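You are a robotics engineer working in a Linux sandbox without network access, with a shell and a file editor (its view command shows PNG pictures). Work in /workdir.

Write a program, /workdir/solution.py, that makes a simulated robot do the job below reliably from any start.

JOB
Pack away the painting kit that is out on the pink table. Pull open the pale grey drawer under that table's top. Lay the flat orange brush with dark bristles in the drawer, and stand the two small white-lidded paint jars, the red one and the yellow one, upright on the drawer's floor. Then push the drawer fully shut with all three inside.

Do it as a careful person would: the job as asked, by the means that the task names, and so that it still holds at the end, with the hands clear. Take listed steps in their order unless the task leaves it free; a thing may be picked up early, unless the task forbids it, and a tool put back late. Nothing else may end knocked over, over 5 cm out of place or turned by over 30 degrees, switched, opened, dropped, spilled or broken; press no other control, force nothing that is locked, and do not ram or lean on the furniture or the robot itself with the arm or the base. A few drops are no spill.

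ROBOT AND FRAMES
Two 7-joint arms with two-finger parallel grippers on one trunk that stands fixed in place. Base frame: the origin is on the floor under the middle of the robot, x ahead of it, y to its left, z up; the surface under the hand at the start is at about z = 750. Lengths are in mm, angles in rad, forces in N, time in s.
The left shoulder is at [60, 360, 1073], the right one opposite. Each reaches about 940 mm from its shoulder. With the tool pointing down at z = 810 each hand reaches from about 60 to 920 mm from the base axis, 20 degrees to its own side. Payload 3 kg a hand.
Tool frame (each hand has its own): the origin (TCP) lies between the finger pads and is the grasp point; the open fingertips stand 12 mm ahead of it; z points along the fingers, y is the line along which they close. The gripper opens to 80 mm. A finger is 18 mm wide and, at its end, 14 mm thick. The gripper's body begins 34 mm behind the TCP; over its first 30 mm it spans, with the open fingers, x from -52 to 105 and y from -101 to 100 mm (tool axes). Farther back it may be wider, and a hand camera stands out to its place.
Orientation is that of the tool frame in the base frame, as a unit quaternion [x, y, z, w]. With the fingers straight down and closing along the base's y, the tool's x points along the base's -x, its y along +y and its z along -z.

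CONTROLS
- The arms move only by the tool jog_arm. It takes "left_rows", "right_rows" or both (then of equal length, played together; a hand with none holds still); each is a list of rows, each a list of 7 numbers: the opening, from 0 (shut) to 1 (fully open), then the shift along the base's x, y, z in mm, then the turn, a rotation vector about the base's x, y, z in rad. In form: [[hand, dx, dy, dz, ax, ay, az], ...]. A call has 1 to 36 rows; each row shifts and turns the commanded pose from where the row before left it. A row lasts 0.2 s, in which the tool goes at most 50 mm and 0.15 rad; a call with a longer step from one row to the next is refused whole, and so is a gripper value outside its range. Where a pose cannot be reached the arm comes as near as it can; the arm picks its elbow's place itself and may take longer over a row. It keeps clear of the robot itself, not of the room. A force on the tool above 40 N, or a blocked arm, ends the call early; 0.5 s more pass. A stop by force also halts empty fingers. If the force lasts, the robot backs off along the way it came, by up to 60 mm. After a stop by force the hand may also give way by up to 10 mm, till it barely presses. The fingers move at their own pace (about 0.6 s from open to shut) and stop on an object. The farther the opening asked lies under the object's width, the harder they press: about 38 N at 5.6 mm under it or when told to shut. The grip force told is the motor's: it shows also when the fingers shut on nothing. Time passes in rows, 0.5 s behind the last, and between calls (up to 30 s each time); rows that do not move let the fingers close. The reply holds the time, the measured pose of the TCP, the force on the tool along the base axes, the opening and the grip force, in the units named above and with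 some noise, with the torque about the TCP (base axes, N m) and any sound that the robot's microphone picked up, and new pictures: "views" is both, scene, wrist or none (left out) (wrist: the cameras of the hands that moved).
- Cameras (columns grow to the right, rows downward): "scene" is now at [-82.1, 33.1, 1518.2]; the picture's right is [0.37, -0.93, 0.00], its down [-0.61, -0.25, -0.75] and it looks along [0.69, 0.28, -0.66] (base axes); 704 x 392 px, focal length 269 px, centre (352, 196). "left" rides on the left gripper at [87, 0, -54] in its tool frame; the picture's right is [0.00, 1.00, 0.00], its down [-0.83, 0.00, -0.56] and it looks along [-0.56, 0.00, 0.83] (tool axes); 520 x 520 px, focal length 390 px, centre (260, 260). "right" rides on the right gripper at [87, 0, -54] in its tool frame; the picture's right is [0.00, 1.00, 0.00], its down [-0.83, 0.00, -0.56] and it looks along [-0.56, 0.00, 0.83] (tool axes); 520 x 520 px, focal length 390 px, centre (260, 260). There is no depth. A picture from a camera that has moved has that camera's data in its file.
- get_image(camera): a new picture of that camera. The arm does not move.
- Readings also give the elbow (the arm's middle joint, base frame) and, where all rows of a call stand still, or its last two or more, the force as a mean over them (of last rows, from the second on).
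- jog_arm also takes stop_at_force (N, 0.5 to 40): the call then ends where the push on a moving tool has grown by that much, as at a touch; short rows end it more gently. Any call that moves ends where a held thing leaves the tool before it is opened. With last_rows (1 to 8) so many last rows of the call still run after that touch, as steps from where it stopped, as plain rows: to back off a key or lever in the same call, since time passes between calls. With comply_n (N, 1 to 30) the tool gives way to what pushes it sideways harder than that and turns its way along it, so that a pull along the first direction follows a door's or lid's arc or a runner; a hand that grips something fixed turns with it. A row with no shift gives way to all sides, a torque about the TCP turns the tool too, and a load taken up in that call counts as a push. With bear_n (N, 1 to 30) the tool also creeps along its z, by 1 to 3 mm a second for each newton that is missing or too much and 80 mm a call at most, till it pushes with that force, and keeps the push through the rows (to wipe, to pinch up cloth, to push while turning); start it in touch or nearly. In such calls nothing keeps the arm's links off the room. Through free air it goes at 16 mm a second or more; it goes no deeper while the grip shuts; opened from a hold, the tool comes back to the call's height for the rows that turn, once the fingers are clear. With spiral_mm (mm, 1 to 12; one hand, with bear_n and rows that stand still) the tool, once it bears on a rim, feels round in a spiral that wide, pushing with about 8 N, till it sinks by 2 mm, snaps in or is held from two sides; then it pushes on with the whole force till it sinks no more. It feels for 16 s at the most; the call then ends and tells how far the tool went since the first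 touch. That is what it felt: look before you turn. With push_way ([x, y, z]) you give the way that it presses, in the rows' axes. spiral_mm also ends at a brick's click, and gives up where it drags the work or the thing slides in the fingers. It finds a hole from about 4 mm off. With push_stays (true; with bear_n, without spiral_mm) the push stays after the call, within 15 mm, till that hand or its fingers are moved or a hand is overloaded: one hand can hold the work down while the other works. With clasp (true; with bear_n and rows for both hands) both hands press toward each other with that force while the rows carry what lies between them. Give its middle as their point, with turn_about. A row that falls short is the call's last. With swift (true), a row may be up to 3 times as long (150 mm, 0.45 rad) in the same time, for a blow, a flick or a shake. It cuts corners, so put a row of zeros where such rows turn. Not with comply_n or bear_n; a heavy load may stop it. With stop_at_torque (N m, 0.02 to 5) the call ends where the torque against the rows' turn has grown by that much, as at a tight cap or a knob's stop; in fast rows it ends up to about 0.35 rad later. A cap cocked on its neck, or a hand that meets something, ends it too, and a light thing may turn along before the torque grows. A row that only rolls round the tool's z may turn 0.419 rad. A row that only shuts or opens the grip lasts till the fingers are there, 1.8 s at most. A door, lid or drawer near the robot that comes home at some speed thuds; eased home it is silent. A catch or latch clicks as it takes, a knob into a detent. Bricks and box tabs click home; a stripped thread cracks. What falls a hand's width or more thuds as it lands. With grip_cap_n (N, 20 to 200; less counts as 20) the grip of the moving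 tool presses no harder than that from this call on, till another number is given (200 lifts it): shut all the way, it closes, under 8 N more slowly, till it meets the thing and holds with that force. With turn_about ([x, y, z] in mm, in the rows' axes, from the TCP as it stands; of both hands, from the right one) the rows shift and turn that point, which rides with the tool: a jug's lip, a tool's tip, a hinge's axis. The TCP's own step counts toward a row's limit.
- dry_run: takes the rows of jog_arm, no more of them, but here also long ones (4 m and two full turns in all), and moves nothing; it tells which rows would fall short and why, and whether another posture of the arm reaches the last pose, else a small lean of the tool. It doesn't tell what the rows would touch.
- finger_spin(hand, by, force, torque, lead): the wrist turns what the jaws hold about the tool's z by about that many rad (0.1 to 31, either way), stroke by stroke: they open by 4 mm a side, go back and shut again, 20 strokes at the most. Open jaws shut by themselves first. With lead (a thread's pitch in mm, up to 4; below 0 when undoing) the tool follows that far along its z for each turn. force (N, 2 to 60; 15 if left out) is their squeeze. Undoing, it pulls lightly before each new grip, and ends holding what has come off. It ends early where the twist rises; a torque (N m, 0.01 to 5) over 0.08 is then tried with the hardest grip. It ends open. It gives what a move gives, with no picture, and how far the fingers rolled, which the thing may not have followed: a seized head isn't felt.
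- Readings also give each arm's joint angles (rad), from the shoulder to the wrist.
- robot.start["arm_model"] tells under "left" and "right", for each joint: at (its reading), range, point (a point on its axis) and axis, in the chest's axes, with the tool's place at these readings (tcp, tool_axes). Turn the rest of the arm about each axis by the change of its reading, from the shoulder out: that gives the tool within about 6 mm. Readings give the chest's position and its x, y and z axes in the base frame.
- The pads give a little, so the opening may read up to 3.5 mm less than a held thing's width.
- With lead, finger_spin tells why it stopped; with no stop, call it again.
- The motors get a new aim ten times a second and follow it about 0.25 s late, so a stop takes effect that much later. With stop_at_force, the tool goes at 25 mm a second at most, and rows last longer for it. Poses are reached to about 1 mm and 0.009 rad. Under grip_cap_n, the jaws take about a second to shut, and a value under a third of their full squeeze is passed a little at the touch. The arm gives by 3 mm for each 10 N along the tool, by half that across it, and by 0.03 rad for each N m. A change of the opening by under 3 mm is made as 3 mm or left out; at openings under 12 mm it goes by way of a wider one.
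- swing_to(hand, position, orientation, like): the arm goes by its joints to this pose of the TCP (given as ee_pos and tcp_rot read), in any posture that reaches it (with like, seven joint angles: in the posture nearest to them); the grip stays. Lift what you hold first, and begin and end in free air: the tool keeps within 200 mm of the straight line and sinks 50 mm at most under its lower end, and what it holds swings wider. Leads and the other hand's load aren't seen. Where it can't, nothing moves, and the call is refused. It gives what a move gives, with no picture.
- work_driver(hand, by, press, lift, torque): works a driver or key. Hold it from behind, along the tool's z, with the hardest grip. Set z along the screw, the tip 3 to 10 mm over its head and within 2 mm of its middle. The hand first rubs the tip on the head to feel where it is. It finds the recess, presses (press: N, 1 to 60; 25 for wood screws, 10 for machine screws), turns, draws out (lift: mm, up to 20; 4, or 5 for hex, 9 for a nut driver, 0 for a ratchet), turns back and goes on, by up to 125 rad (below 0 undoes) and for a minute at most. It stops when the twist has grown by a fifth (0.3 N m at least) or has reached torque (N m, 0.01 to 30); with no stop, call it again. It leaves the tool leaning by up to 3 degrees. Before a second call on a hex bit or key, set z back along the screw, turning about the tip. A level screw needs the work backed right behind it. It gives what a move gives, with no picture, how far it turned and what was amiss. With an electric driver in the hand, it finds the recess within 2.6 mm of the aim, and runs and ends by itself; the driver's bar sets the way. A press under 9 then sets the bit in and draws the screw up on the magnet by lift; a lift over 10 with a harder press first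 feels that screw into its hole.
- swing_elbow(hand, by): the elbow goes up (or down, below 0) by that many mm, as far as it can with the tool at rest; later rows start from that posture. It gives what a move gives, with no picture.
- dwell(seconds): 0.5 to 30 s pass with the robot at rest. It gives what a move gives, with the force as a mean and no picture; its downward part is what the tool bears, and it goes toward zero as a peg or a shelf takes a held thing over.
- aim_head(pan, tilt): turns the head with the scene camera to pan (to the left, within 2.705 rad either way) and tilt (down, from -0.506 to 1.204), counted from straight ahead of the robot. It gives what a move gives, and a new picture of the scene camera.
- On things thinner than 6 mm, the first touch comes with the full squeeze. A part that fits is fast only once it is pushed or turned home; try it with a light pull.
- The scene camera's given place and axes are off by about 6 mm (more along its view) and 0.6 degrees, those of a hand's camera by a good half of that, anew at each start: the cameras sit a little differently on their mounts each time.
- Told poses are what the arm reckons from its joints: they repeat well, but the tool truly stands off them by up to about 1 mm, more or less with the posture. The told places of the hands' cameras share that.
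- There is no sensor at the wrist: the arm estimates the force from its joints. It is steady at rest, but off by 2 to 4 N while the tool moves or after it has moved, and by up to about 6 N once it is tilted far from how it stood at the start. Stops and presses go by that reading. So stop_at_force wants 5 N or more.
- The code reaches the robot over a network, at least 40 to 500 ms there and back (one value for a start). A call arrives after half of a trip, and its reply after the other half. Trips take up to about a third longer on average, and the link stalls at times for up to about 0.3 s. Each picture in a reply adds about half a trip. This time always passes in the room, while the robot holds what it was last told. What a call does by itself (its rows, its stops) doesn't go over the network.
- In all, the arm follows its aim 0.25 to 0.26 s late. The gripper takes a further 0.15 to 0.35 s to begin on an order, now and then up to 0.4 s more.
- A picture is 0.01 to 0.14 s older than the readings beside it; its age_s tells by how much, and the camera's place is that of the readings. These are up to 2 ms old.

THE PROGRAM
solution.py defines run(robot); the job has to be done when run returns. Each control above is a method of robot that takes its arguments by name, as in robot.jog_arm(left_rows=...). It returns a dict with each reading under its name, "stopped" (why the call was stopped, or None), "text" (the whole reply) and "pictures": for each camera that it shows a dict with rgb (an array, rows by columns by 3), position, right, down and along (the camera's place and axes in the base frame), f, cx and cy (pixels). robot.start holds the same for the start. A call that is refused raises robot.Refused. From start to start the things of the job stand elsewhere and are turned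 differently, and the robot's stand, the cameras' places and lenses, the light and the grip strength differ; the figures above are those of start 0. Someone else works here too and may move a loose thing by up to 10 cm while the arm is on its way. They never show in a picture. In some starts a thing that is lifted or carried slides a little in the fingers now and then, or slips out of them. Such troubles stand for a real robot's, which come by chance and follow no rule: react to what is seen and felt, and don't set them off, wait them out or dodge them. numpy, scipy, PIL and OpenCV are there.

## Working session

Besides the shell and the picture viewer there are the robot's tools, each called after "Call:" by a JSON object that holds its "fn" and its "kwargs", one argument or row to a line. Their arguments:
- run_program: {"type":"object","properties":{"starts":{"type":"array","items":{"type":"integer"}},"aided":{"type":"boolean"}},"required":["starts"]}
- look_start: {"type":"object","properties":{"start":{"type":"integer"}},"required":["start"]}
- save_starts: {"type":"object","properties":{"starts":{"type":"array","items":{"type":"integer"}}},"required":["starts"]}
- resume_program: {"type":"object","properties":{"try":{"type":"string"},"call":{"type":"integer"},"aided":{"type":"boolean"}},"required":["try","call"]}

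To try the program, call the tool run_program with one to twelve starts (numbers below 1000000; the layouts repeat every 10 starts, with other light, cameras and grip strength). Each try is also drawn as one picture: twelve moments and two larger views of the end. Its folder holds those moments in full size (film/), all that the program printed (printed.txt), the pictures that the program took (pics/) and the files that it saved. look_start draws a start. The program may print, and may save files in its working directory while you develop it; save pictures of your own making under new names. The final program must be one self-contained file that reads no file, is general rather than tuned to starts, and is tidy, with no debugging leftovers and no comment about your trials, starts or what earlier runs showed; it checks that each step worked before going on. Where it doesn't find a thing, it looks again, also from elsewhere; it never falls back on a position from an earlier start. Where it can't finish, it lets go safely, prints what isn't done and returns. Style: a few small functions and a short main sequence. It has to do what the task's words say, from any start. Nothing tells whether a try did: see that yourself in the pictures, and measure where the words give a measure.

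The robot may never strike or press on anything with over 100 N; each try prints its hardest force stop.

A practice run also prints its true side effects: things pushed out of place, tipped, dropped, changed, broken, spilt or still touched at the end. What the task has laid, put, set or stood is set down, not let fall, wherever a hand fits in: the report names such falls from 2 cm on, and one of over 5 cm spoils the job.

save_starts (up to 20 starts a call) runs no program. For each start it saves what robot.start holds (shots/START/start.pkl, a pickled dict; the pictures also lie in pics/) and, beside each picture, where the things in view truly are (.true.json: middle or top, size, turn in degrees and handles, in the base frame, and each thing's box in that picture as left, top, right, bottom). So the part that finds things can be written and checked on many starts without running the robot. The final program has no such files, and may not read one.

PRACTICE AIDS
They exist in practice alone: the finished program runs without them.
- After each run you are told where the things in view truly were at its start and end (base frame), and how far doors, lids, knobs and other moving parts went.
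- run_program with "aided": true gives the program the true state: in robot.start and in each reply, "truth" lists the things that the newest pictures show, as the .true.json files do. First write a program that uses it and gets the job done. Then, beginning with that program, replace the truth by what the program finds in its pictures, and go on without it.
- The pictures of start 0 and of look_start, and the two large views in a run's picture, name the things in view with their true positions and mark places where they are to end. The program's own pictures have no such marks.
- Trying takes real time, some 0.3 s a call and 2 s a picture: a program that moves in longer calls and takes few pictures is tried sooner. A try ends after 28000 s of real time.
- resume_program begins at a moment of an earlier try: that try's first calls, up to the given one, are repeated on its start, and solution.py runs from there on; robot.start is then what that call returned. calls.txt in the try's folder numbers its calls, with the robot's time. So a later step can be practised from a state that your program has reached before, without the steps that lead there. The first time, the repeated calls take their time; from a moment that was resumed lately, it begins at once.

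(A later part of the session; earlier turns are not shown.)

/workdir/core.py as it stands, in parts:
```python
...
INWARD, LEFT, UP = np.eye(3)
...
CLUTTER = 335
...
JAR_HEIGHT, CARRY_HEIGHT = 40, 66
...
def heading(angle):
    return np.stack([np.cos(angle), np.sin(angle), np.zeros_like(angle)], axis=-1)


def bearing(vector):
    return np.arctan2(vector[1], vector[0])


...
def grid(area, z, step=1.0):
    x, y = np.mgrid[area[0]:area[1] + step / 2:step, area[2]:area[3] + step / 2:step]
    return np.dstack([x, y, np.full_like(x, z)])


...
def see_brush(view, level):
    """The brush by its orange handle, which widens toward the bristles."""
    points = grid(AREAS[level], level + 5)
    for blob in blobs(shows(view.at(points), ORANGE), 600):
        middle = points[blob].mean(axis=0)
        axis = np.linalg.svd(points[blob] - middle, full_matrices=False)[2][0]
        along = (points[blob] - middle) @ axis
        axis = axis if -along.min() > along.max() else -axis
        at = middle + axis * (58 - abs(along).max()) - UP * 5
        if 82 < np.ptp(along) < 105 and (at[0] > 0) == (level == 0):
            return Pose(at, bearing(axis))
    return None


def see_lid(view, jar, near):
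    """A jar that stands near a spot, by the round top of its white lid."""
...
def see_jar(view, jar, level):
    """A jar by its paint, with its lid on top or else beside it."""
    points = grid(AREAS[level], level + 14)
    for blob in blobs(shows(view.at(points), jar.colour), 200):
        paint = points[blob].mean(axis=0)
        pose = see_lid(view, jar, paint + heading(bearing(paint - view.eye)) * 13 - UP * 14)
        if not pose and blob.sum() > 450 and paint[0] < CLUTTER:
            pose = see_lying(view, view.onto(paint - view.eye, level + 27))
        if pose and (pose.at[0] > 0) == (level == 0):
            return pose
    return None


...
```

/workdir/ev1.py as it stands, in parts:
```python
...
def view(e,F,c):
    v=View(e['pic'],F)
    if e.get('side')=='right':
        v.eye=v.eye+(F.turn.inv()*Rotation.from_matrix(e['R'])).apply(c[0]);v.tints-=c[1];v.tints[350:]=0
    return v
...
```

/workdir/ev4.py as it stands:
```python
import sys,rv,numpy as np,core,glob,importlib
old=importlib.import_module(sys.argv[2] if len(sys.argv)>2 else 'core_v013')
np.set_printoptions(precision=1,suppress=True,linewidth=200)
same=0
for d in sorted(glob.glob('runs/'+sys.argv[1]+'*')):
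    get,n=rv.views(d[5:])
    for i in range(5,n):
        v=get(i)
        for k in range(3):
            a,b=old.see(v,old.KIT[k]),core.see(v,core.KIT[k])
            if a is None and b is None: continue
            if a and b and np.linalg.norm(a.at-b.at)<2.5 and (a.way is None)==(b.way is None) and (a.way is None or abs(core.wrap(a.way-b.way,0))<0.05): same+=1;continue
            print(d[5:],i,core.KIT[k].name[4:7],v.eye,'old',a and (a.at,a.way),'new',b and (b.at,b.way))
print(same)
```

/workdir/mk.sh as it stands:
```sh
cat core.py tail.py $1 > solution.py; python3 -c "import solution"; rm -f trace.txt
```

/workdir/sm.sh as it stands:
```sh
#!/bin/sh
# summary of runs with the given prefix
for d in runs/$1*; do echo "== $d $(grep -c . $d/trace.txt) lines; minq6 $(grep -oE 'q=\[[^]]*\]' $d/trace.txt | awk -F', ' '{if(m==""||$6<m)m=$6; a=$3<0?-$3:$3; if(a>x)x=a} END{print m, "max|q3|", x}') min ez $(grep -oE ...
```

View /workdir/v/m.png

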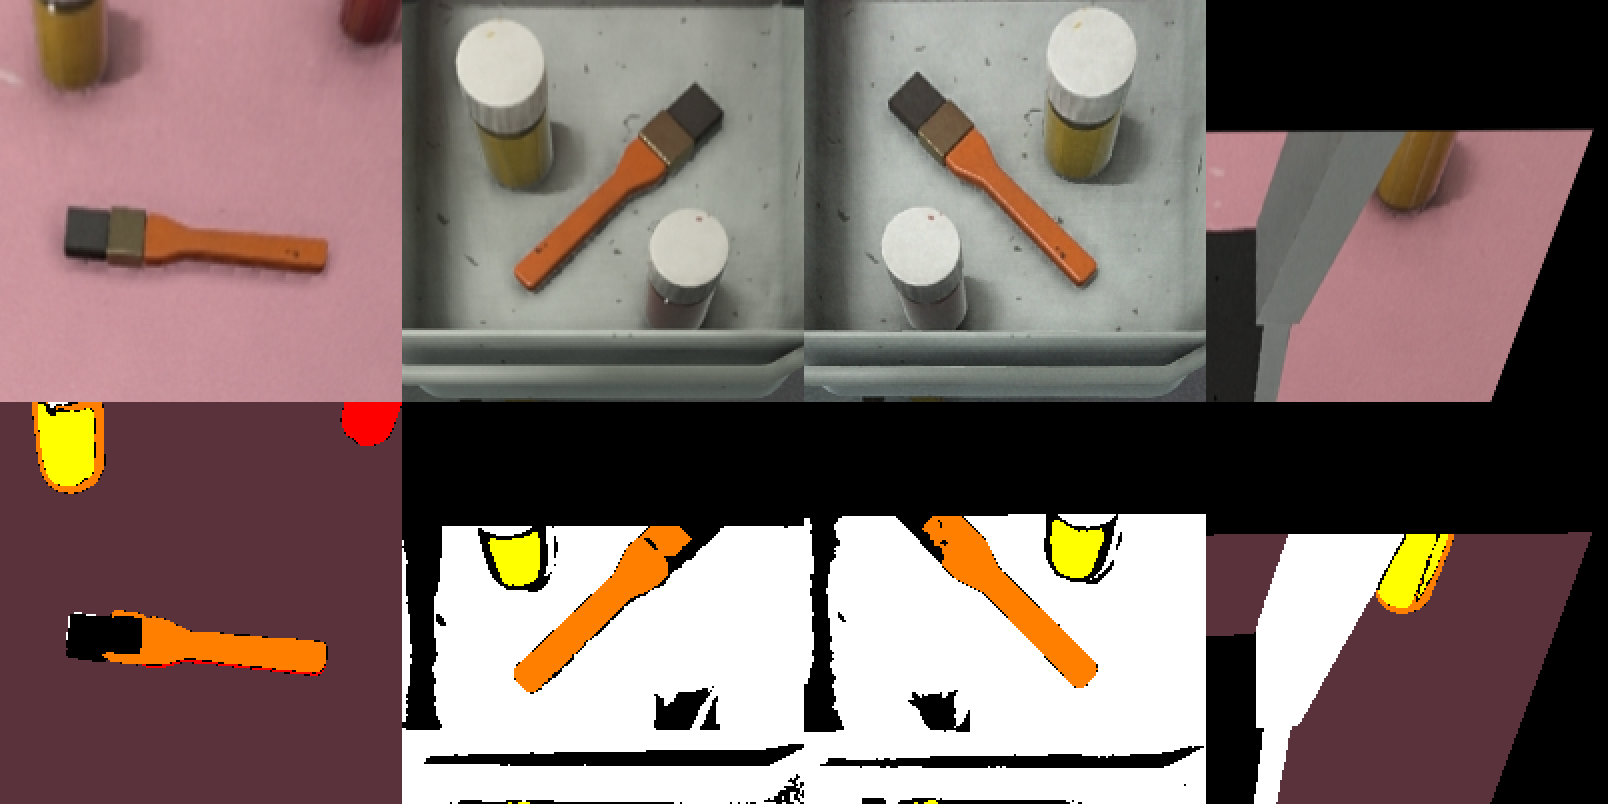

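```bash
cd /workdir && python3 - <<'E'
s=open('core.py').read()
def rep(a,b):
    global s
    assert s.count(a)==1,(s.count(a),a)
    s=s.replace(a,b)
rep('''        axis = np.linalg.svd(points[blob] - middle, full_matrices=False)[2][0]
        along = (points[blob] - middle) @ axis
        axis = axis if -along.min() > along.max() else -axis
        at = middle + axis * (58 - abs(along).max()) - UP * 5
        if 82 < np.ptp(along) < 105 and (at[0] > 0) == (level == 0):
''','''        axes = np.linalg.svd(points[blob] - middle, full_matrices=False)[2]
        along, across, _ = axes @ (points[blob] - middle).T
        sense = np.sign(along @ across ** 4)
        axis = sense * axes[0]
        at = middle + axis * ((sense * along).min() + 58) - UP * 5
        if 82 < np.ptp(along) < 120 and np.ptp(across) < 40 and (at[0] > 0) == (level == 0):
''')
rep('''        pose = see_lid(view, jar, paint + heading(bearing(paint - view.eye)) * 13 - UP * 14)
        if not pose and blob.sum() > 450 and paint[0] < CLUTTER:
''','''        foot = paint + heading(bearing(paint - view.eye)) * 13 - UP * 14
        pose = see_lid(view, jar, foot)
        in_full_view = view.at(foot + grid((-25, 25, -25, 25), JAR_HEIGHT, 5))[..., 2].all()
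        if not pose and in_full_view and blob.sum() > 450 and paint[0] < CLUTTER:
''')
open('core.py','w').write(s)
E
python3 ev4.py '01[23]' | cut -c1-200;  python3 ev2.py | grep -E 'LYING|BAD|ora'| cut -c1-150; sh mk.sh
```

```text
012_start0 7 yel [-88.4   2.  143.5] old (array([180.9, -82.3,   0. ]), np.float64(1.658062789394613)) new None
013_start21 7 yel [-87.6  -1.8 143.2] old (array([186.8, -80.4,   0. ]), np.float64(1.5707963267948966)) new None
013_start23 14 red [-86.6   0.4 144.2] old None new (array([ 52.6, -29.2,   0. ]), None)
013_start25 8 ora [  86.  -456.9  168. ] old None new (array([ 108.3, -372.1,    0. ]), np.float64(1.3502994677062454))
013_start25 11 ora [  85.9 -456.4  166.8] old None new (array([ 108.1, -372.1,    0. ]), np.float64(1.3527945700770847))
013_start25 14 ora [  88.3 -457.4  167.1] old None new (array([ 108.4, -372.1,    0. ]), np.float64(1.3510121940875464))
013_start25 17 ora [  86.3 -455.4  168.5] old None new (array([ 108.6, -372.1,    0. ]), np.float64(1.348788275080946))
013_start25 20 ora [  87.2 -458.1  165.9] old None new (array([ 108.5, -372.1,    0. ]), np.float64(1.3504897826591191))
013_start26 7 yel [185.7 -14.  164.5] old (array([ 237.3, -103.9,    0. ]), None) new None
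013_start27 17 yel [-87.2   0.6 144.1] old (array([186.6, -86.8,   0. ]), np.float64(1.4835298641951802)) new None
013_start27 22 yel [-295.7    1.5  137.3] old (array([-101. ,  -27.3,  -87. ]), np.float64(2.7052603405912103)) new None
013_start28 7 ora [ 131.1 -259.1  159.7] old None new (array([ 140.1, -176.3,    0. ]), np.float64(1.475418785189682))
013_start28 9 ora [ 131.4 -258.6  160.6] old None new (array([ 140.4, -175.7,    0. ]), np.float64(1.4738110297824265))
013_start28 11 ora [ 131.8 -259.2  160.4] old None new (array([ 140.1, -176.4,    0. ]), np.float64(1.4758837583931625))
013_start28 13 ora [ 132.  -257.4  160. ] old None new (array([ 140.1, -176.2,    0. ]), np.float64(1.4743480595363634))
013_start28 15 ora [ 132.2 -259.3  160.2] old None new (array([ 140.3, -176.3,    0. ]), np.float64(1.475708875822573))
013_start29 18 yel [-88.2  -1.  151.2] old (array([-15. ,  -8.3, -87. ]), np.float64(-0.08726646259971638)) new (array([-16.9,  -3.7, -87. ]), np.float64(-0.43633231299858233))
164
BAD 006_start6 7 ('brush', 'ora', 'T') Pose(at=array([268. , -35.7,   0. ]), way=np.float64(2.933074733695468)) [277.1 -37.4   3. ] 0 True
LYING 007_start8 24 Pose(at=array([ 134.2, -263.5,    0. ]), way=np.float64(1.919862177193762)) [ 137. -262.   17.] {'name': 'red paint jar', 'centre'
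('brush', 'ora', 'T') found 7 missed 3 [-1.5  0.6 -0.2] [3.7 1.  0.3] [9.1 1.9 0.6]
('brush_laid', 'ora', 'D') found 10 missed 0 [ 0.6  0.9 -0.2] [0.8 1.1 0.4] [1.6 2.9 0.9]
('jar', 'ora', 'D') found 0 missed 35
('jar_stood', 'ora', 'D') found 19 missed 12 [0.  0.2 0. ] [1.3 1.1 0.4] [2.6 2.6 1. ]
('open', 'ora', 'T') found 0 missed 16
('packed', 'ora', 'D') found 14 missed 0 [ 0.3  0.1 -0.2] [1.4 1.2 0.5] [2.6 2.1 1.1]
('refind', 'ora', 'D') found 0 missed 2
('survey', 'ora', 'T') found 19 missed 13 [-0.2 -0.8  0. ] [1.5 1.8 0.5] [3.1 3.1 1.1]
```

Call:
{"fn": "run_program", "kwargs": {
  "starts": [21,25,28,33,30,32]
}}

```text
start 21: the program ran to its end; ended at 266 s after 138 calls; force stops 0; side effects: none; picture: runs/014_start21/film.png
truly, at the start (base frame, mm): pink table drawer middle [727.0, 187.0, 675.0], slid to 0.0 (shut 0.0, open 210.0); orange flat brush middle [686.0, 143.0, 753.0], turned -126.0 degrees; red paint jar middle [830.0, -70.0, 768.0], turned -90.0 degrees; yellow paint jar middle [810.0, 80.0, 768.0], turned -90.0 degrees; candle tin middle [559.0, 438.0, 763.0], turned -90.0 degrees; steel tweezers middle [618.0, 392.0, 754.0], turned 1.0 degrees; tweezers leaf middle [605.0, 400.0, 755.0], turned to -0.0 degrees (shut 6.0, open 0.0); curled wax shaving middle [653.0, 367.0, 751.0], turned -67.0 degrees; candle tin middle [637.0, 439.0, 763.0], turned -90.0 degrees; curled wax shaving middle [659.0, 376.0, 751.0], turned -42.0 degrees; curled wax shaving middle [666.0, 367.0, 751.0], turned 55.0 degrees; candle tin middle [572.0, 500.0, 763.0], turned -90.0 degrees; curled wax shaving middle [679.0, 368.0, 751.0], turned 81.0 degrees; curled wax shaving middle [677.0, 379.0, 751.0], turned -2.0 degrees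; curled wax shaving middle [688.0, 368.0, 751.0], turned 105.0 degrees; curled wax shaving middle [678.0, 415.0, 751.0], turned 53.0 degrees
truly, at the end (base frame, mm): pink table drawer middle [727.0, 187.0, 675.0], slid to -0.0 (shut 0.0, open 210.0); orange flat brush middle [690.0, 185.0, 667.0], turned -45.0 degrees; red paint jar middle [633.0, 155.0, 682.0], turned -112.0 degrees; yellow paint jar middle [711.0, 226.0, 682.0], turned -71.0 degrees; candle tin middle [559.0, 438.0, 763.0], turned -90.0 degrees; tweezers leaf middle [605.0, 400.0, 755.0], turned to -0.0 degrees (shut 6.0, open 0.0); steel tweezers middle [618.0, 392.0, 754.0], turned 1.0 degrees; candle tin middle [639.0, 500.0, 763.0], turned -90.0 degrees; candle tin middle [637.0, 439.0, 763.0], turned -90.0 degrees; curled wax shaving middle [653.0, 367.0, 751.0], turned -67.0 degrees; curled wax shaving middle [659.0, 376.0, 751.0], turned -42.0 degrees; curled wax shaving middle [666.0, 367.0, 751.0], turned 55.0 degrees; curled wax shaving middle [677.0, 379.0, 751.0], turned -2.0 degrees; curled wax shaving middle [710.0, 411.0, 751.0], turned 33.0 degrees
truly, parts that move: pink table drawer slides from 0 (shut) to 210 (open) mm: 0 at the start, 0 to 210 on the way, -0 at the end; tweezers leaf turns from 6 (shut) to 0 (open) degrees: -0 at the start, -0 to -0 on the way, -0 at the end; upper organiser drawer slides from 0 (shut) to 62 (open) mm: 0 at the start, 0 to 0 on the way, 0 at the end; clear craft case lid turns from 0 (shut) to 170 (open) degrees: -0 at the start, -0 to -0 on the way, -0 at the end; lower organiser drawer slides from 0 (shut) to 62 (open) mm: 0 at the start, 0 to 0 on the way, 0 at the end; bright pink case lid turns from 0 (shut) to 170 (open) degrees: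 0 at the start, 0 to 0 on the way, 0 at the end; pale pink case lid turns from 0 (shut) to 170 (open) degrees: 0 at the start, 0 to 0 on the way, 0 at the end

start 25: the program ran to its end; ended at 272 s after 138 calls; force stops 0; side effects: none; picture: runs/014_start25/film.png
truly, at the start (base frame, mm): pink table drawer middle [727.0, 187.0, 675.0], slid to 0.0 (shut 0.0, open 210.0); orange flat brush middle [681.0, -179.0, 753.0], turned 77.0 degrees; red paint jar middle [830.0, -70.0, 768.0], turned -90.0 degrees; yellow paint jar middle [810.0, 80.0, 768.0], turned -90.0 degrees; candle tin middle [559.0, 438.0, 763.0], turned -90.0 degrees; boxed eraser middle [810.0, -210.0, 762.0], turned -90.0 degrees; steel tweezers middle [618.0, 392.0, 754.0], turned 1.0 degrees; tweezers leaf middle [605.0, 401.0, 755.0], turned to -0.0 degrees (shut 6.0, open 0.0); red paint jar lid middle [830.0, -70.0, 784.0], turned -90.0 degrees; curled wax shaving middle [653.0, 367.0, 751.0], turned -67.0 degrees; candle tin middle [572.0, 500.0, 763.0], turned -90.0 degrees; candle tin middle [637.0, 439.0, 763.0], turned -90.0 degrees; curled wax shaving middle [659.0, 377.0, 751.0], turned -42.0 degrees; curled wax shaving middle [677.0, 379.0, 751.0], turned -2.0 degrees; curled wax shaving middle [678.0, 415.0, 751.0], turned 53.0 degrees; candle tin middle [639.0, 500.0, 763.0], turned -90.0 degrees
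truly, at the end (base frame, mm): pink table drawer middle [727.0, 187.0, 675.0], slid to -0.0 (shut 0.0, open 210.0); orange flat brush middle [690.0, 193.0, 667.0], turned 46.0 degrees; red paint jar middle [631.0, 222.0, 682.0], turned -113.0 degrees; yellow paint jar middle [709.0, 151.0, 682.0], turned -66.0 degrees; candle tin middle [559.0, 438.0, 763.0], turned -90.0 degrees; tweezers leaf middle [605.0, 401.0, 755.0], turned to -0.0 degrees (shut 6.0, open 0.0); steel tweezers middle [618.0, 392.0, 754.0], turned 1.0 degrees; candle tin middle [637.0, 439.0, 763.0], turned -90.0 degrees; curled wax shaving middle [653.0, 367.0, 751.0], turned -67.0 degrees; curled wax shaving middle [659.0, 377.0, 751.0], turned -42.0 degrees; curled wax shaving middle [666.0, 367.0, 751.0], turned 55.0 degrees; curled wax shaving middle [677.0, 379.0, 751.0], turned -2.0 degrees; curled wax shaving middle [702.0, 418.0, 751.0], turned 21.0 degrees; curled wax shaving middle [710.0, 411.0, 751.0], turned 33.0 degrees; curled wax shaving middle [724.0, 419.0, 751.0], turned 107.0 degrees
truly, parts that move: pink table drawer slides from 0 (shut) to 210 (open) mm: 0 at the start, 0 to 210 on the way, -0 at the end; tweezers leaf turns from 6 (shut) to 0 (open) degrees: -0 at the start, -0 to -0 on the way, -0 at the end; upper organiser drawer slides from 0 (shut) to 62 (open) mm: 0 at the start, 0 to 0 on the way, 0 at the end; clear craft case lid turns from 0 (shut) to 170 (open) degrees: -0 at the start, -0 to -0 on the way, -0 at the end; bright pink case lid turns from 0 (shut) to 170 (open) degrees: 0 at the start, 0 to 0 on the way, 0 at the end; pale pink case lid turns from 0 (shut) to 170 (open) degrees: 0 at the start, 0 to 0 on the way, 0 at the end

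start 28: the program ran to its end; ended at 242 s after 136 calls; force stops 0; side effects: none; picture: runs/014_start28/film.png
truly, at the start (base frame, mm): pink table drawer middle [777.0, 137.0, 675.0], slid to 0.0 (shut 0.0, open 210.0); orange flat brush middle [763.0, -32.0, 753.0], turned 85.0 degrees; red paint jar middle [880.0, -120.0, 768.0], turned -90.0 degrees; yellow paint jar middle [860.0, 30.0, 768.0], turned -90.0 degrees; candle tin middle [609.0, 388.0, 763.0], turned -90.0 degrees; steel tweezers middle [668.0, 342.0, 754.0], turned 1.0 degrees; tweezers leaf middle [655.0, 350.0, 755.0], turned to -0.0 degrees (shut 6.0, open 0.0); candle tin middle [622.0, 450.0, 763.0], turned -90.0 degrees; curled wax shaving middle [703.0, 317.0, 751.0], turned -67.0 degrees; candle tin middle [687.0, 389.0, 763.0], turned -90.0 degrees; curled wax shaving middle [709.0, 326.0, 751.0], turned -42.0 degrees; curled wax shaving middle [716.0, 317.0, 751.0], turned 55.0 degrees; curled wax shaving middle [727.0, 329.0, 751.0], turned -2.0 degrees; curled wax shaving middle [738.0, 318.0, 751.0], turned 105.0 degrees; curled wax shaving middle [728.0, 365.0, 751.0], turned 53.0 degrees; candle tin middle [689.0, 450.0, 763.0], turned -90.0 degrees
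truly, at the end (base frame, mm): pink table drawer middle [777.0, 137.0, 675.0], slid to -0.0 (shut 0.0, open 210.0); orange flat brush middle [739.0, 144.0, 667.0], turned 45.0 degrees; red paint jar middle [681.0, 173.0, 682.0], turned -110.0 degrees; yellow paint jar middle [757.0, 101.0, 682.0], turned -87.0 degrees; candle tin middle [622.0, 450.0, 763.0], turned -90.0 degrees; candle tin middle [609.0, 388.0, 763.0], turned -90.0 degrees; candle tin middle [693.0, 511.0, 763.0], turned -90.0 degrees; candle tin middle [689.0, 450.0, 763.0], turned -90.0 degrees; tweezers leaf middle [655.0, 350.0, 755.0], turned to -0.0 degrees (shut 6.0, open 0.0); steel tweezers middle [668.0, 342.0, 754.0], turned 1.0 degrees; candle tin middle [687.0, 389.0, 763.0], turned -90.0 degrees
truly, parts that move: pink table drawer slides from 0 (shut) to 210 (open) mm: 0 at the start, 0 to 210 on the way, -0 at the end; tweezers leaf turns from 6 (shut) to 0 (open) degrees: -0 at the start, -0 to -0 on the way, -0 at the end; hot plate dial turns from 0 (shut) to 243 (open) degrees: 0 at the start, 0 to 0 on the way, 0 at the end; clear craft case lid turns from 0 (shut) to 170 (open) degrees: -0 at the start, -0 to -0 on the way, -0 at the end; bright pink case lid turns from 0 (shut) to 170 (open) degrees: 0 at the start, 0 to 0 on the way, 0 at the end; upper organiser drawer slides from 0 (shut) to 62 (open) mm: 0 at the start, 0 to 0 on the way, 0 at the end; pale pink case lid turns from 0 (shut) to 170 (open) degrees: 0 at the start, 0 to 0 on the way, 0 at the end; lower organiser drawer slides from 0 (shut) to 62 (open) mm: 0 at the start, 0 to 0 on the way, 0 at the end

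start 33: the program ran to its end; ended at 241 s after 120 calls; force stops 0; side effects: none; picture: runs/014_start33/film.png
truly, at the start (base frame, mm): pink table drawer middle [727.0, 237.0, 675.0], slid to 0.0 (shut 0.0, open 210.0); orange flat brush middle [616.0, 7.0, 753.0], turned -117.0 degrees; red paint jar middle [830.0, -20.0, 768.0], turned -90.0 degrees; yellow paint jar middle [810.0, 130.0, 768.0], turned -90.0 degrees; steel tweezers middle [618.0, 442.0, 754.0], turned 1.0 degrees; tweezers leaf middle [605.0, 450.0, 755.0], turned to -0.0 degrees (shut 6.0, open 0.0); candle tin middle [559.0, 488.0, 763.0], turned -90.0 degrees; curled wax shaving middle [653.0, 417.0, 751.0], turned -67.0 degrees; curled wax shaving middle [659.0, 426.0, 751.0], turned -42.0 degrees; curled wax shaving middle [666.0, 417.0, 751.0], turned 55.0 degrees; candle tin middle [637.0, 489.0, 763.0], turned -90.0 degrees; curled wax shaving middle [679.0, 418.0, 751.0], turned 81.0 degrees; curled wax shaving middle [677.0, 429.0, 751.0], turned -2.0 degrees; curled wax shaving middle [688.0, 418.0, 751.0], turned 105.0 degrees; curled wax shaving middle [705.0, 417.0, 751.0], turned 0.0 degrees; curled wax shaving middle [678.0, 465.0, 751.0], turned 53.0 degrees
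truly, at the end (base frame, mm): pink table drawer middle [727.0, 237.0, 675.0], slid to -0.0 (shut 0.0, open 210.0); orange flat brush middle [677.0, 230.0, 667.0], turned -135.0 degrees; red paint jar middle [631.0, 272.0, 682.0], turned -110.0 degrees; yellow paint jar middle [708.0, 199.0, 682.0], turned -74.0 degrees; tweezers leaf middle [605.0, 450.0, 755.0], turned to -0.0 degrees (shut 6.0, open 0.0); steel tweezers middle [618.0, 442.0, 754.0], turned 1.0 degrees; curled wax shaving middle [653.0, 417.0, 751.0], turned -67.0 degrees; curled wax shaving middle [659.0, 426.0, 751.0], turned -42.0 degrees; curled wax shaving middle [666.0, 417.0, 751.0], turned 55.0 degrees; curled wax shaving middle [677.0, 429.0, 751.0], turned -2.0 degrees; curled wax shaving middle [679.0, 418.0, 751.0], turned 81.0 degrees; curled wax shaving middle [688.0, 418.0, 751.0], turned 105.0 degrees; curled wax shaving middle [710.0, 461.0, 751.0], turned 33.0 degrees; curled wax shaving middle [713.0, 446.0, 751.0], turned 50.0 degrees; curled wax shaving middle [724.0, 469.0, 751.0], turned 107.0 degrees; black resin bow middle [737.0, 473.0, 752.0], turned -90.0 degrees
truly, parts that move: pink table drawer slides from 0 (shut) to 210 (open) mm: 0 at the start, 0 to 210 on the way, -0 at the end; tweezers leaf turns from 6 (shut) to 0 (open) degrees: -0 at the start, -0 to -0 on the way, -0 at the end; upper organiser drawer slides from 0 (shut) to 62 (open) mm: 0 at the start, 0 to 0 on the way, 0 at the end; lower organiser drawer slides from 0 (shut) to 62 (open) mm: 0 at the start, 0 to 0 on the way, 0 at the end; clear craft case lid turns from 0 (shut) to 170 (open) degrees: -0 at the start, -0 to -0 on the way, -0 at the end; bright pink case lid turns from 0 (shut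) to 170 (open) degrees: 0 at the start, 0 to 0 on the way, 0 at the end; pale pink case lid turns from 0 (shut) to 170 (open) degrees: 0 at the start, 0 to 0 on the way, 0 at the end

start 30: the program ran to its end; ended at 274 s after 146 calls; force stops 0; side effects: none; picture: runs/014_start30/film.png
truly, at the start (base frame, mm): pink table drawer middle [777.0, 137.0, 675.0], slid to 0.0 (shut 0.0, open 210.0); orange flat brush middle [780.0, 10.0, 753.0], turned -63.0 degrees; red paint jar middle [880.0, -120.0, 768.0], turned -90.0 degrees; yellow paint jar middle [860.0, 30.0, 768.0], turned -90.0 degrees; candle tin middle [609.0, 388.0, 763.0], turned -90.0 degrees; steel tweezers middle [668.0, 342.0, 754.0], turned 1.0 degrees; tweezers leaf middle [655.0, 351.0, 755.0], turned to -0.0 degrees (shut 6.0, open 0.0); red paint jar lid middle [880.0, -120.0, 784.0], turned -90.0 degrees; curled wax shaving middle [703.0, 317.0, 751.0], turned -67.0 degrees; candle tin middle [687.0, 389.0, 763.0], turned -90.0 degrees; candle tin middle [622.0, 450.0, 763.0], turned -90.0 degrees; curled wax shaving middle [709.0, 327.0, 751.0], turned -42.0 degrees; boxed eraser middle [860.0, -260.0, 762.0], turned -90.0 degrees; curled wax shaving middle [727.0, 329.0, 751.0], turned -2.0 degrees; curled wax shaving middle [728.0, 365.0, 751.0], turned 53.0 degrees; yellow paint jar lid middle [860.0, 30.0, 784.0], turned -90.0 degrees
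truly, at the end (base frame, mm): pink table drawer middle [777.0, 137.0, 675.0], slid to -0.0 (shut 0.0, open 210.0); orange flat brush middle [729.0, 129.0, 667.0], turned -134.0 degrees; red paint jar middle [682.0, 171.0, 682.0], turned -108.0 degrees; yellow paint jar middle [759.0, 99.0, 682.0], turned -69.0 degrees; candle tin middle [605.0, 511.0, 763.0], turned -90.0 degrees; candle tin middle [622.0, 450.0, 763.0], turned -90.0 degrees; candle tin middle [609.0, 388.0, 763.0], turned -90.0 degrees; candle tin middle [692.0, 511.0, 763.0], turned -90.0 degrees; candle tin middle [689.0, 450.0, 763.0], turned -90.0 degrees; tweezers leaf middle [655.0, 351.0, 755.0], turned to -0.0 degrees (shut 6.0, open 0.0); steel tweezers middle [668.0, 342.0, 754.0], turned 1.0 degrees; candle tin middle [687.0, 389.0, 763.0], turned -90.0 degrees
truly, parts that move: pink table drawer slides from 0 (shut) to 210 (open) mm: 0 at the start, 0 to 210 on the way, -0 at the end; tweezers leaf turns from 6 (shut) to 0 (open) degrees: -0 at the start, -0 to -0 on the way, -0 at the end; hot plate dial turns from 0 (shut) to 243 (open) degrees: 0 at the start, 0 to 0 on the way, 0 at the end; clear craft case lid turns from 0 (shut) to 170 (open) degrees: -0 at the start, -0 to -0 on the way, -0 at the end; bright pink case lid turns from 0 (shut) to 170 (open) degrees: 0 at the start, 0 to 0 on the way, 0 at the end; upper organiser drawer slides from 0 (shut) to 62 (open) mm: 0 at the start, 0 to 0 on the way, 0 at the end; pale pink case lid turns from 0 (shut) to 170 (open) degrees: 0 at the start, 0 to 0 on the way, 0 at the end; lower organiser drawer slides from 0 (shut) to 62 (open) mm: 0 at the start, 0 to 0 on the way, 0 at the end
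Setback: the orange brush is no longer where it was

start 32: the program ran to its end; ended at 252 s after 143 calls; force stops 1, the hardest at 48 N; side effects: none; picture: runs/014_start32/film.png
truly, at the start (base frame, mm): pink table drawer middle [682.0, -346.0, 675.0], slid to 0.0 (shut 0.0, open 210.0); orange flat brush middle [439.0, -494.0, 753.0], turned -165.0 degrees; red paint jar middle [573.0, -601.0, 768.0], turned -135.0 degrees; yellow paint jar middle [665.0, -481.0, 768.0], turned -135.0 degrees; red paint jar lid middle [573.0, -601.0, 784.0], turned -135.0 degrees; yellow paint jar lid middle [665.0, -481.0, 784.0], turned -135.0 degrees; boxed eraser middle [460.0, -686.0, 762.0], turned -135.0 degrees; candle tin middle [740.0, -50.0, 763.0], turned -135.0 degrees; steel tweezers middle [750.0, -124.0, 754.0], turned -44.0 degrees; tweezers leaf middle [746.0, -109.0, 755.0], turned to -0.0 degrees (shut 6.0, open 0.0); curled wax shaving middle [768.0, -164.0, 751.0], turned -87.0 degrees; candle tin middle [796.0, -105.0, 763.0], turned -135.0 degrees; curled wax shaving middle [782.0, -176.0, 751.0], turned -47.0 degrees; candle tin middle [793.0, -15.0, 763.0], turned -135.0 degrees
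truly, at the end (base frame, mm): pink table drawer middle [533.0, -198.0, 675.0], slid to 209.9 (shut 0.0, open 210.0); orange flat brush middle [517.0, -141.0, 667.0], turned 179.0 degrees; floor of the pink table drawer top [514.0, -179.0, 663.0], turned -135.0 degrees; yellow paint jar middle [665.0, -481.0, 768.0], turned -135.0 degrees; boxed eraser middle [460.0, -686.0, 762.0], turned -135.0 degrees; yellow paint jar lid middle [665.0, -481.0, 784.0], turned -135.0 degrees; toy mouse middle [680.0, -745.0, 803.0], turned -149.0 degrees; toy crab middle [724.0, -687.0, 797.0], turned -143.0 degrees; toy duck middle [706.0, -723.0, 792.0], turned -143.0 degrees; pink bauble middle [767.0, -583.0, 785.0], turned -135.0 degrees; toy lamb middle [750.0, -662.0, 796.0], turned -143.0 degrees
truly, parts that move: pink table drawer slides from 0 (shut) to 210 (open) mm: 0 at the start, 0 to 210 on the way, 209.9 at the end; tweezers leaf turns from 6 (shut) to 0 (open) degrees: -0 at the start, -0 to -0 on the way, -0 at the end; clear craft case lid turns from 0 (shut) to 170 (open) degrees: -0 at the start, -0 to -0 on the way, -0 at the end; bright pink case lid turns from 0 (shut) to 170 (open) degrees: 0 at the start, 0 to 0 on the way, 0 at the end; pale pink case lid turns from 0 (shut) to 170 (open) degrees: 0 at the start, 0 to 0 on the way, 0 at the end; upper organiser drawer slides from 0 (shut) to 62 (open) mm: 0 at the start, 0 to 0 on the way, 0 at the end; lower organiser drawer slides from 0 (shut) to 62 (open) mm: 0 at the start, 0 to 0 on the way, 0 at the end
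Setback: stopped in row 6 (right hand): the force on the tool passed its limit at 48 N (the readings are from after the stop); the commanded pose is now the measured one
Setback: the red jar is not in sight
Setback: the red jar is not in sight
Setback: the red jar is not in sight
Setback: the red jar is not in sight
Setback: the red jar is not in sight
Not done: fill drawer, shut drawer
```

```bash
cd /workdir; ./sm.sh 014 | cut -c1-200 | awk '!/^[0-9]+: ?!pack/' | uniq | head -60
```

```text
== runs/014_start21 229 lines; minq6 0.04 max|q3| 2.85 min ez 971
{ora:P([-100.2 -0.1 -87. ] -0.78) red:P([-150.5 -37. -87. ] None) yel:P([-73. 36. -87.] None)}
1.81 74.68 210.49 210.45 1.47 
== runs/014_start25 228 lines; minq6 0.13 max|q3| 2.86 min ez 972
{ora:P([-100.5 2.5 -87. ] 0.8) red:P([-153.5 37.5 -87. ] None) yel:P([-75. -33.5 -87. ] None)}
1.54 75.96 210.40 210.17 1.06 
== runs/014_start28 225 lines; minq6 -0.0 max|q3| 2.86 min ez 975
{ora:P([-98.4 0.4 -87. ] 0.79) red:P([-150. 36. -87.] None) yel:P([-73. -36. -87.] None)}
1.74 77.22 208.69 208.32 1.71 
== runs/014_start30 248 lines; minq6 0.02 max|q3| 2.85 min ez 974
68: !track the orange brush is no longer where it was
69: !pick_up the orange brush is no longer where it was
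{ora:P([-98.4 0.4 -87. ] -2.34) red:P([-151.5 37. -87. ] None) yel:P([-74.5 -36. -87. ] None)}
1.54 76.31 208.48 209.31 1.52 
== runs/014_start32 257 lines; minq6 0.13 max|q3| 2.73 min ez 973
106: !set_down stopped in row 6 (right hand): the force on the tool passed its limit at 48 N (the readings are from after the stop); the commanded pose is now the measure
143: !search the red jar is not in sight
179: !search the red jar is not in sight
215: !search the red jar is not in sight
251: !search the red jar is not in sight
{ora:P([-100.2 2.2 -87. ] -2.37)}
2.26 75.30 210.43 
== runs/014_start33 197 lines; minq6 0.09 max|q3| 2.86 min ez 961
{ora:P([-96.6 -0.4 -87. ] -2.35) red:P([-150. 35.5 -87. ] None) yel:P([-71.5 -36.5 -87. ] None)}
1.16 76.69 209.54 209.56 0.87 
```

```bash
cd /workdir && sed -n 76,142p runs/014_start32/trace.txt | sed -E 's/ +/ /g' | cut -c1-185; grep -h SWING runs/014_start21/trace.txt | sed -E 's/ +/ /g'| cut -c1-150
```

```text
 t=95.1 r at=[-100.9 0.3 -67.1] err= F=[0.4, -0.2, 2.4] w=37.6 q=[0.38, 0.74, 0.04, 2.22, -0.11, 0.17, 0.52] ez=1252 
 t=96.9 r at=[-100.7 -0.2 98.7] err=[ 0.2 -0.5 -1.3] F=[-0.6, -1.3, 2.0] w=37.6 q=[0.33, 0.29, 0.1, 2.36, -0.05, 0.49, 0.48] ez=1353 
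=pack P([-100 0 -87] 0.79)
 t=98.9 r at=[-140. 0.5 130.3] err=[0. 0.5 0.3] F=[-0.3, -2.5, 0.4] w=37.6 q=[0.49, 0.19, 0.02, 2.39, -0.0, 0.57, 1.3] ez=1368 
 pic 9
=still_packed (. {ora:P([-100 0 -87] 0.79)}) {ora:P([-100.2 2.2 -87. ] -2.37)}
>pack (. red {ora:P([-100.2 2.2 -87. ] -2.37)})
 >search (. red)
 t=101.3 r SWING at=[ -60.1 -130.2 235.1] err=[-0.1 -0.2 0.1] w=37.6 q=[0.04, -0.36, 0.29, 2.74, -0.49, 0.61, 1.5] ez=1397 
 pic 10
 =see_lid (. red [ 259.2 -288.1 0. ]) P([ 256.2 -286.6 0. ] None)
 =see (. red) P([ 256.2 -286.6 0. ] None)
 =search (P([ 256.2 -286.6 0. ] None) .)
 >pick_up (R red P([ 256.2 -286.6 0. ] None) 0.36 [ 0. -0. 0.])
 t=105.0 r SWING at=[ 255.9 -286.7 221.4] err=[-0.2 -0. -0.1] w=37.6 q=[-0.33, 0.17, -0.1, 2.13, 0.02, 0.85, -0.02] ez=1371 
 t=106.4 r at=[ 256.7 -286.3 132.1] err=[0.5 0.3 0.6] F=[-0.9, -1.0, 2.6] w=61.6 q=[-0.39, 0.33, -0.05, 2.17, 0.03, 0.64, -0.01] ez=1346 
 pic 11
 =see_lid (. red [ 256.2 -286.6 0. ]) P([ 259.2 -287.6 0. ] None)
 =track (. red P([ 256.2 -286.6 0. ] None)) P([ 259.2 -287.6 0. ] None)
 t=108.2 r at=[ 257.9 -287.7 65.5] err=[-1.2 -0. -1. ] F=[-0.7, -0.4, 1.5] w=61.6 q=[-0.39, 0.47, -0.04, 2.15, 0.04, 0.52, -0.03] ez=1317 
 pic 12
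 =see_lid (. red [ 259.2 -287.6 0. ]) P([ 259.2 -288.1 0. ] None)
 =track (. red P([ 259.2 -287.6 0. ] None)) P([ 259.2 -288.1 0. ] None)
 t=111.2 r at=[ 260.1 -287.5 22.4] err=[0.9 0.6 0.9] F=[-2.4, -1.0, 0.8] w=61.6 q=[-0.4, 0.58, -0.04, 2.12, 0.05, 0.44, -0.04] ez=1292 
 t=112.6 r at=[ 260.1 -287.8 22.6] err= F=[-2.3, -1.0, 0.8] w=28.8 q=[-0.4, 0.58, -0.04, 2.13, 0.05, 0.44, -0.04] ez=1292 
 t=114.0 r at=[ 259.8 -288.4 65.4] err=[-0.3 -0.6 -0.6] F=[-1.0, -0.8, 0.0] w=28.8 q=[-0.39, 0.48, -0.04, 2.15, 0.04, 0.52, -0.04] ez=1316 
 t=118.2 r at=[ 35.1 -61.2 65.5] err=[ 0.1 -1.2 -0.5] F=[-1.1, -2.7, 0.8] w=28.8 q=[0.2, 0.39, -0.04, 2.31, 0.04, 0.44, 0.91] ez=1334 
 >set_down (R red [-152. 36. -87.])
 t=121.2 r at=[-152.2 36. 65.3] err=[-0.2 -0. -0.7] F=[1.0, -2.2, 2.4] w=28.6 q=[0.55, 0.41, 0.01, 2.28, -0.01, 0.45, 1.35] ez=1330 
 t=123.5 r at=[-152. 36.4 -21.6] err=[ 0. 0.4 23.4] F=[-2.2, -2.2, 5.6] w=28.6 q=[0.54, 0.63, 0.01, 2.23, 0.0, 0.25, 1.34] ez=1279 ow 6 (right hand): the force on the tool passed its li
 !set_down stopped in row 6 (right hand): the force on the tool passed its limit at 48 N (the readings are from after the stop); the commanded pose is now the measured one
!pack stopped in row 6 (right hand): the force on the tool passed its limit at 48 N (the readings are from after the stop); the commanded pose is now the measured one
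t=124.9 r at=[-152. 36.4 -21.5] err=[ 0. 0. 61.5] F=[-1.5, -2.6, 5.6] w=28.6 q=[0.54, 0.63, 0.01, 2.23, 0.0, 0.25, 1.34] ez=1279 ow 3 (right hand): the force on the tool changed by as m
t=127.2 r at=[-151.9 36.3 -20.3] err= F=[-0.4, -1.8, 3.1] w=47.7 q=[0.54, 0.63, 0.01, 2.23, 0.0, 0.25, 1.34] ez=1279 
t=128.7 r at=[-152. 36. 98.5] err=[-0.1 -0.4 -1.5] F=[-0.4, -0.5, -0.1] w=47.7 q=[0.55, 0.32, 0.0, 2.31, 0.01, 0.48, 1.33] ez=1347 
>pack (. red {ora:P([-100.2 2.2 -87. ] -2.37)})
 >search (. red)
 t=130.8 r SWING at=[ -60.1 -130.1 235.2] err=[-0.1 -0.1 0.2] w=47.7 q=[0.04, -0.36, 0.29, 2.74, -0.49, 0.61, 1.5] ez=1397 
 pic 13
 =see_lid (. red [ 238.2 -427.7 0. ]) None
 =see_lid (. red [ 269. -438.3 0. ]) None
 =see (. red) None
 t=133.0 r SWING at=[ -59.7 -129.8 234.7] err=[ 0.3 0.2 -0.3] w=47.7 q=[-0.34, -0.28, 0.71, 2.55, -0.28, 0.93, 2.02] ez=1394 
 pic 14
 =see_lid (. red [ 239.6 -430.6 0. ]) None
 =see (. red) None
 t=136.4 r SWING at=[ -60.2 -129.9 234.9] err=[-0.2 0.1 -0.1] w=47.7 q=[0.66, -0.42, -0.46, 2.8, -0.88, 0.5, 1.25] ez=1392 
 pic 15
 =see (. red) None
 t=139.3 r SWING at=[-140.3 0.4 130.5] err=[-0.3 0.4 0.5] w=47.7 q=[0.83, 0.19, -0.3, 2.4, 0.11, 0.56, 1.23] ez=1368 
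 pic 16
 =see (. red) None
 t=141.6 r SWING at=[-209.9 -0.4 99.5] err=[ 0.1 -0.4 -0.5] w=47.7 q=[1.25, 0.28, -0.56, 2.44, 0.32, 0.49, 1.22] ez=1358 
 pic 17
 =see (. red) None
 t=147.2 r SWING at=[-30. -0.2 69.9] err=[-0. -0.2 -0.1] w=47.7 q=[0.02, 0.43, 0.28, 2.24, -0.25, 0.5, -1.87] ez=1327 
 pic 18
 =see (. red) None
 t=151.5 r SWING at=[ 39.9 -259.9 234.9] err=[-0.1 0.1 -0.1] w=47.7 q=[-0.98, -0.74, 1.0, 2.83, 0.72, 0.64, 0.19] ez=1336 
 pic 19
 =see_lid (. red [ 240.8 -427.1 0. ]) None
 =see_lid (. red [ 267. -432.1 0. ]) None
 =see (. red) None
 t=155.5 r SWING at=[ 20.1 -0. 234.9] err=[ 0.1 -0. -0.1] w=47.7 q=[0.55, 0.16, -0.24, 2.11, -0.33, 0.91, 1.8] ez=1372 
 pic 20
 =see_lid (. red [ 234.4 -431.2 0. ]) None
 =see (. red) None
 t=2.6 l SWING at=[400.3 499.8 280.1] err=[ 0.3 -0.2 0.1] w=80.0 q=[-1.1, -0.65, 0.69, 2.67, 0.46, 1.05, -0.37] ez=1363 
 t=6.2 r SWING at=[ 400.1 -500.4 279.8] err=[ 0.1 -0.4 -0.2] w=80.0 q=[-1.12, -0.66, 0.7, 2.66, 0.47, 1.06, -0.39] ez=1362 
 t=64.3 r SWING at=[ -60. -129.6 235.1] err=[0. 0.4 0.1] w=0.0 q=[1.01, 0.21, -0.23, 2.13, -0.48, 0.56, 1.18] ez=1366 
 t=69.0 r SWING at=[-166.1 -691.3 280.2] err=[-0.1 -0. 0.2] w=0.0 q=[-1.12, -0.66, 0.7, 2.67, 0.48, 1.05, -0.38] ez=1361 
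 t=77.3 l SWING at=[119.5 -36.1 211.8] err=[-0.2 0.4 -0.2] w=0.0 q=[0.3, 0.46, 0.02, 1.71, -0.01, 0.96, -1.88] ez=1319 
 t=106.6 l SWING at=[ -60.2 -129.9 235.1] err=[-0.2 0.1 0.1] w=37.8 q=[0.78, -0.01, -0.19, 2.42, -0.57, 0.43, 1.06] ez=1390 
 t=110.8 l SWING at=[-177.3 308.6 279.8] err=[-0.3 -0. -0.2] w=37.8 q=[-1.11, -0.65, 0.69, 2.67, 0.46, 1.06, -0.37] ez=1363 
 t=115.4 r SWING at=[ 205.8 -279.7 210.6] err=[-0.3 0.3 0. ] w=0.0 q=[0.26, 0.64, 0.12, 1.52, -0.1, 0.68, -3.09] ez=1277 
 t=141.7 r SWING at=[ -59.8 -130.2 235. ] err=[ 0.2 -0.2 0. ] w=47.8 q=[1.04, 0.21, -0.26, 2.13, -0.47, 0.56, 1.17] ez=1366 
 t=144.7 r SWING at=[ 149.7 -232. 221.2] err=[-0. 0.2 -0.3] w=47.8 q=[0.45, 0.68, -0.01, 1.34, 0.01, 1.13, -0.0] ez=1268 
 t=171.2 r SWING at=[ -59.4 -130. 235. ] err=[0.6 0. 0. ] w=47.8 q=[1.06, 0.21, -0.29, 2.13, -0.46, 0.56, 1.16] ez=1366 
 t=176.0 r SWING at=[-166. -691.4 279.6] err=[ 0. -0.1 -0.4] w=47.8 q=[-1.12, -0.66, 0.71, 2.67, 0.48, 1.06, -0.39] ez=1361 
 t=180.5 l SWING at=[182.8 -86.4 210.6] err=[-0.2 0.2 0. ] w=37.8 q=[0.2, 0.58, 0.19, 1.64, -0.16, 0.64, -3.04] ez=1293 
 t=206.9 l SWING at=[ -60.3 -129.8 234.9] err=[-0.3 0.2 -0.1] w=52.2 q=[0.69, -0.01, -0.1, 2.42, -0.58, 0.43, 1.08] ez=1390 
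 t=209.8 l SWING at=[ 127.9 -137.2 220.7] err=[ 0.1 -0. -0.8] w=52.2 q=[0.44, 0.6, 0.01, 1.46, -0.01, 1.08, 0.0] ez=1287 
 t=237.0 l SWING at=[-177.2 308.6 280.1] err=[-0.2 -0. 0.1] w=51.5 q=[-1.1, -0.65, 0.69, 2.67, 0.46, 1.05, -0.38] ez=1363 
t=266.2 r SWING at=[-166.4 -691.3 279.6] err=[-0.4 -0. -0.4] w=0.0 q=[-1.12, -0.66, 0.71, 2.67, 0.48, 1.06, -0.39] ez=1361 
```

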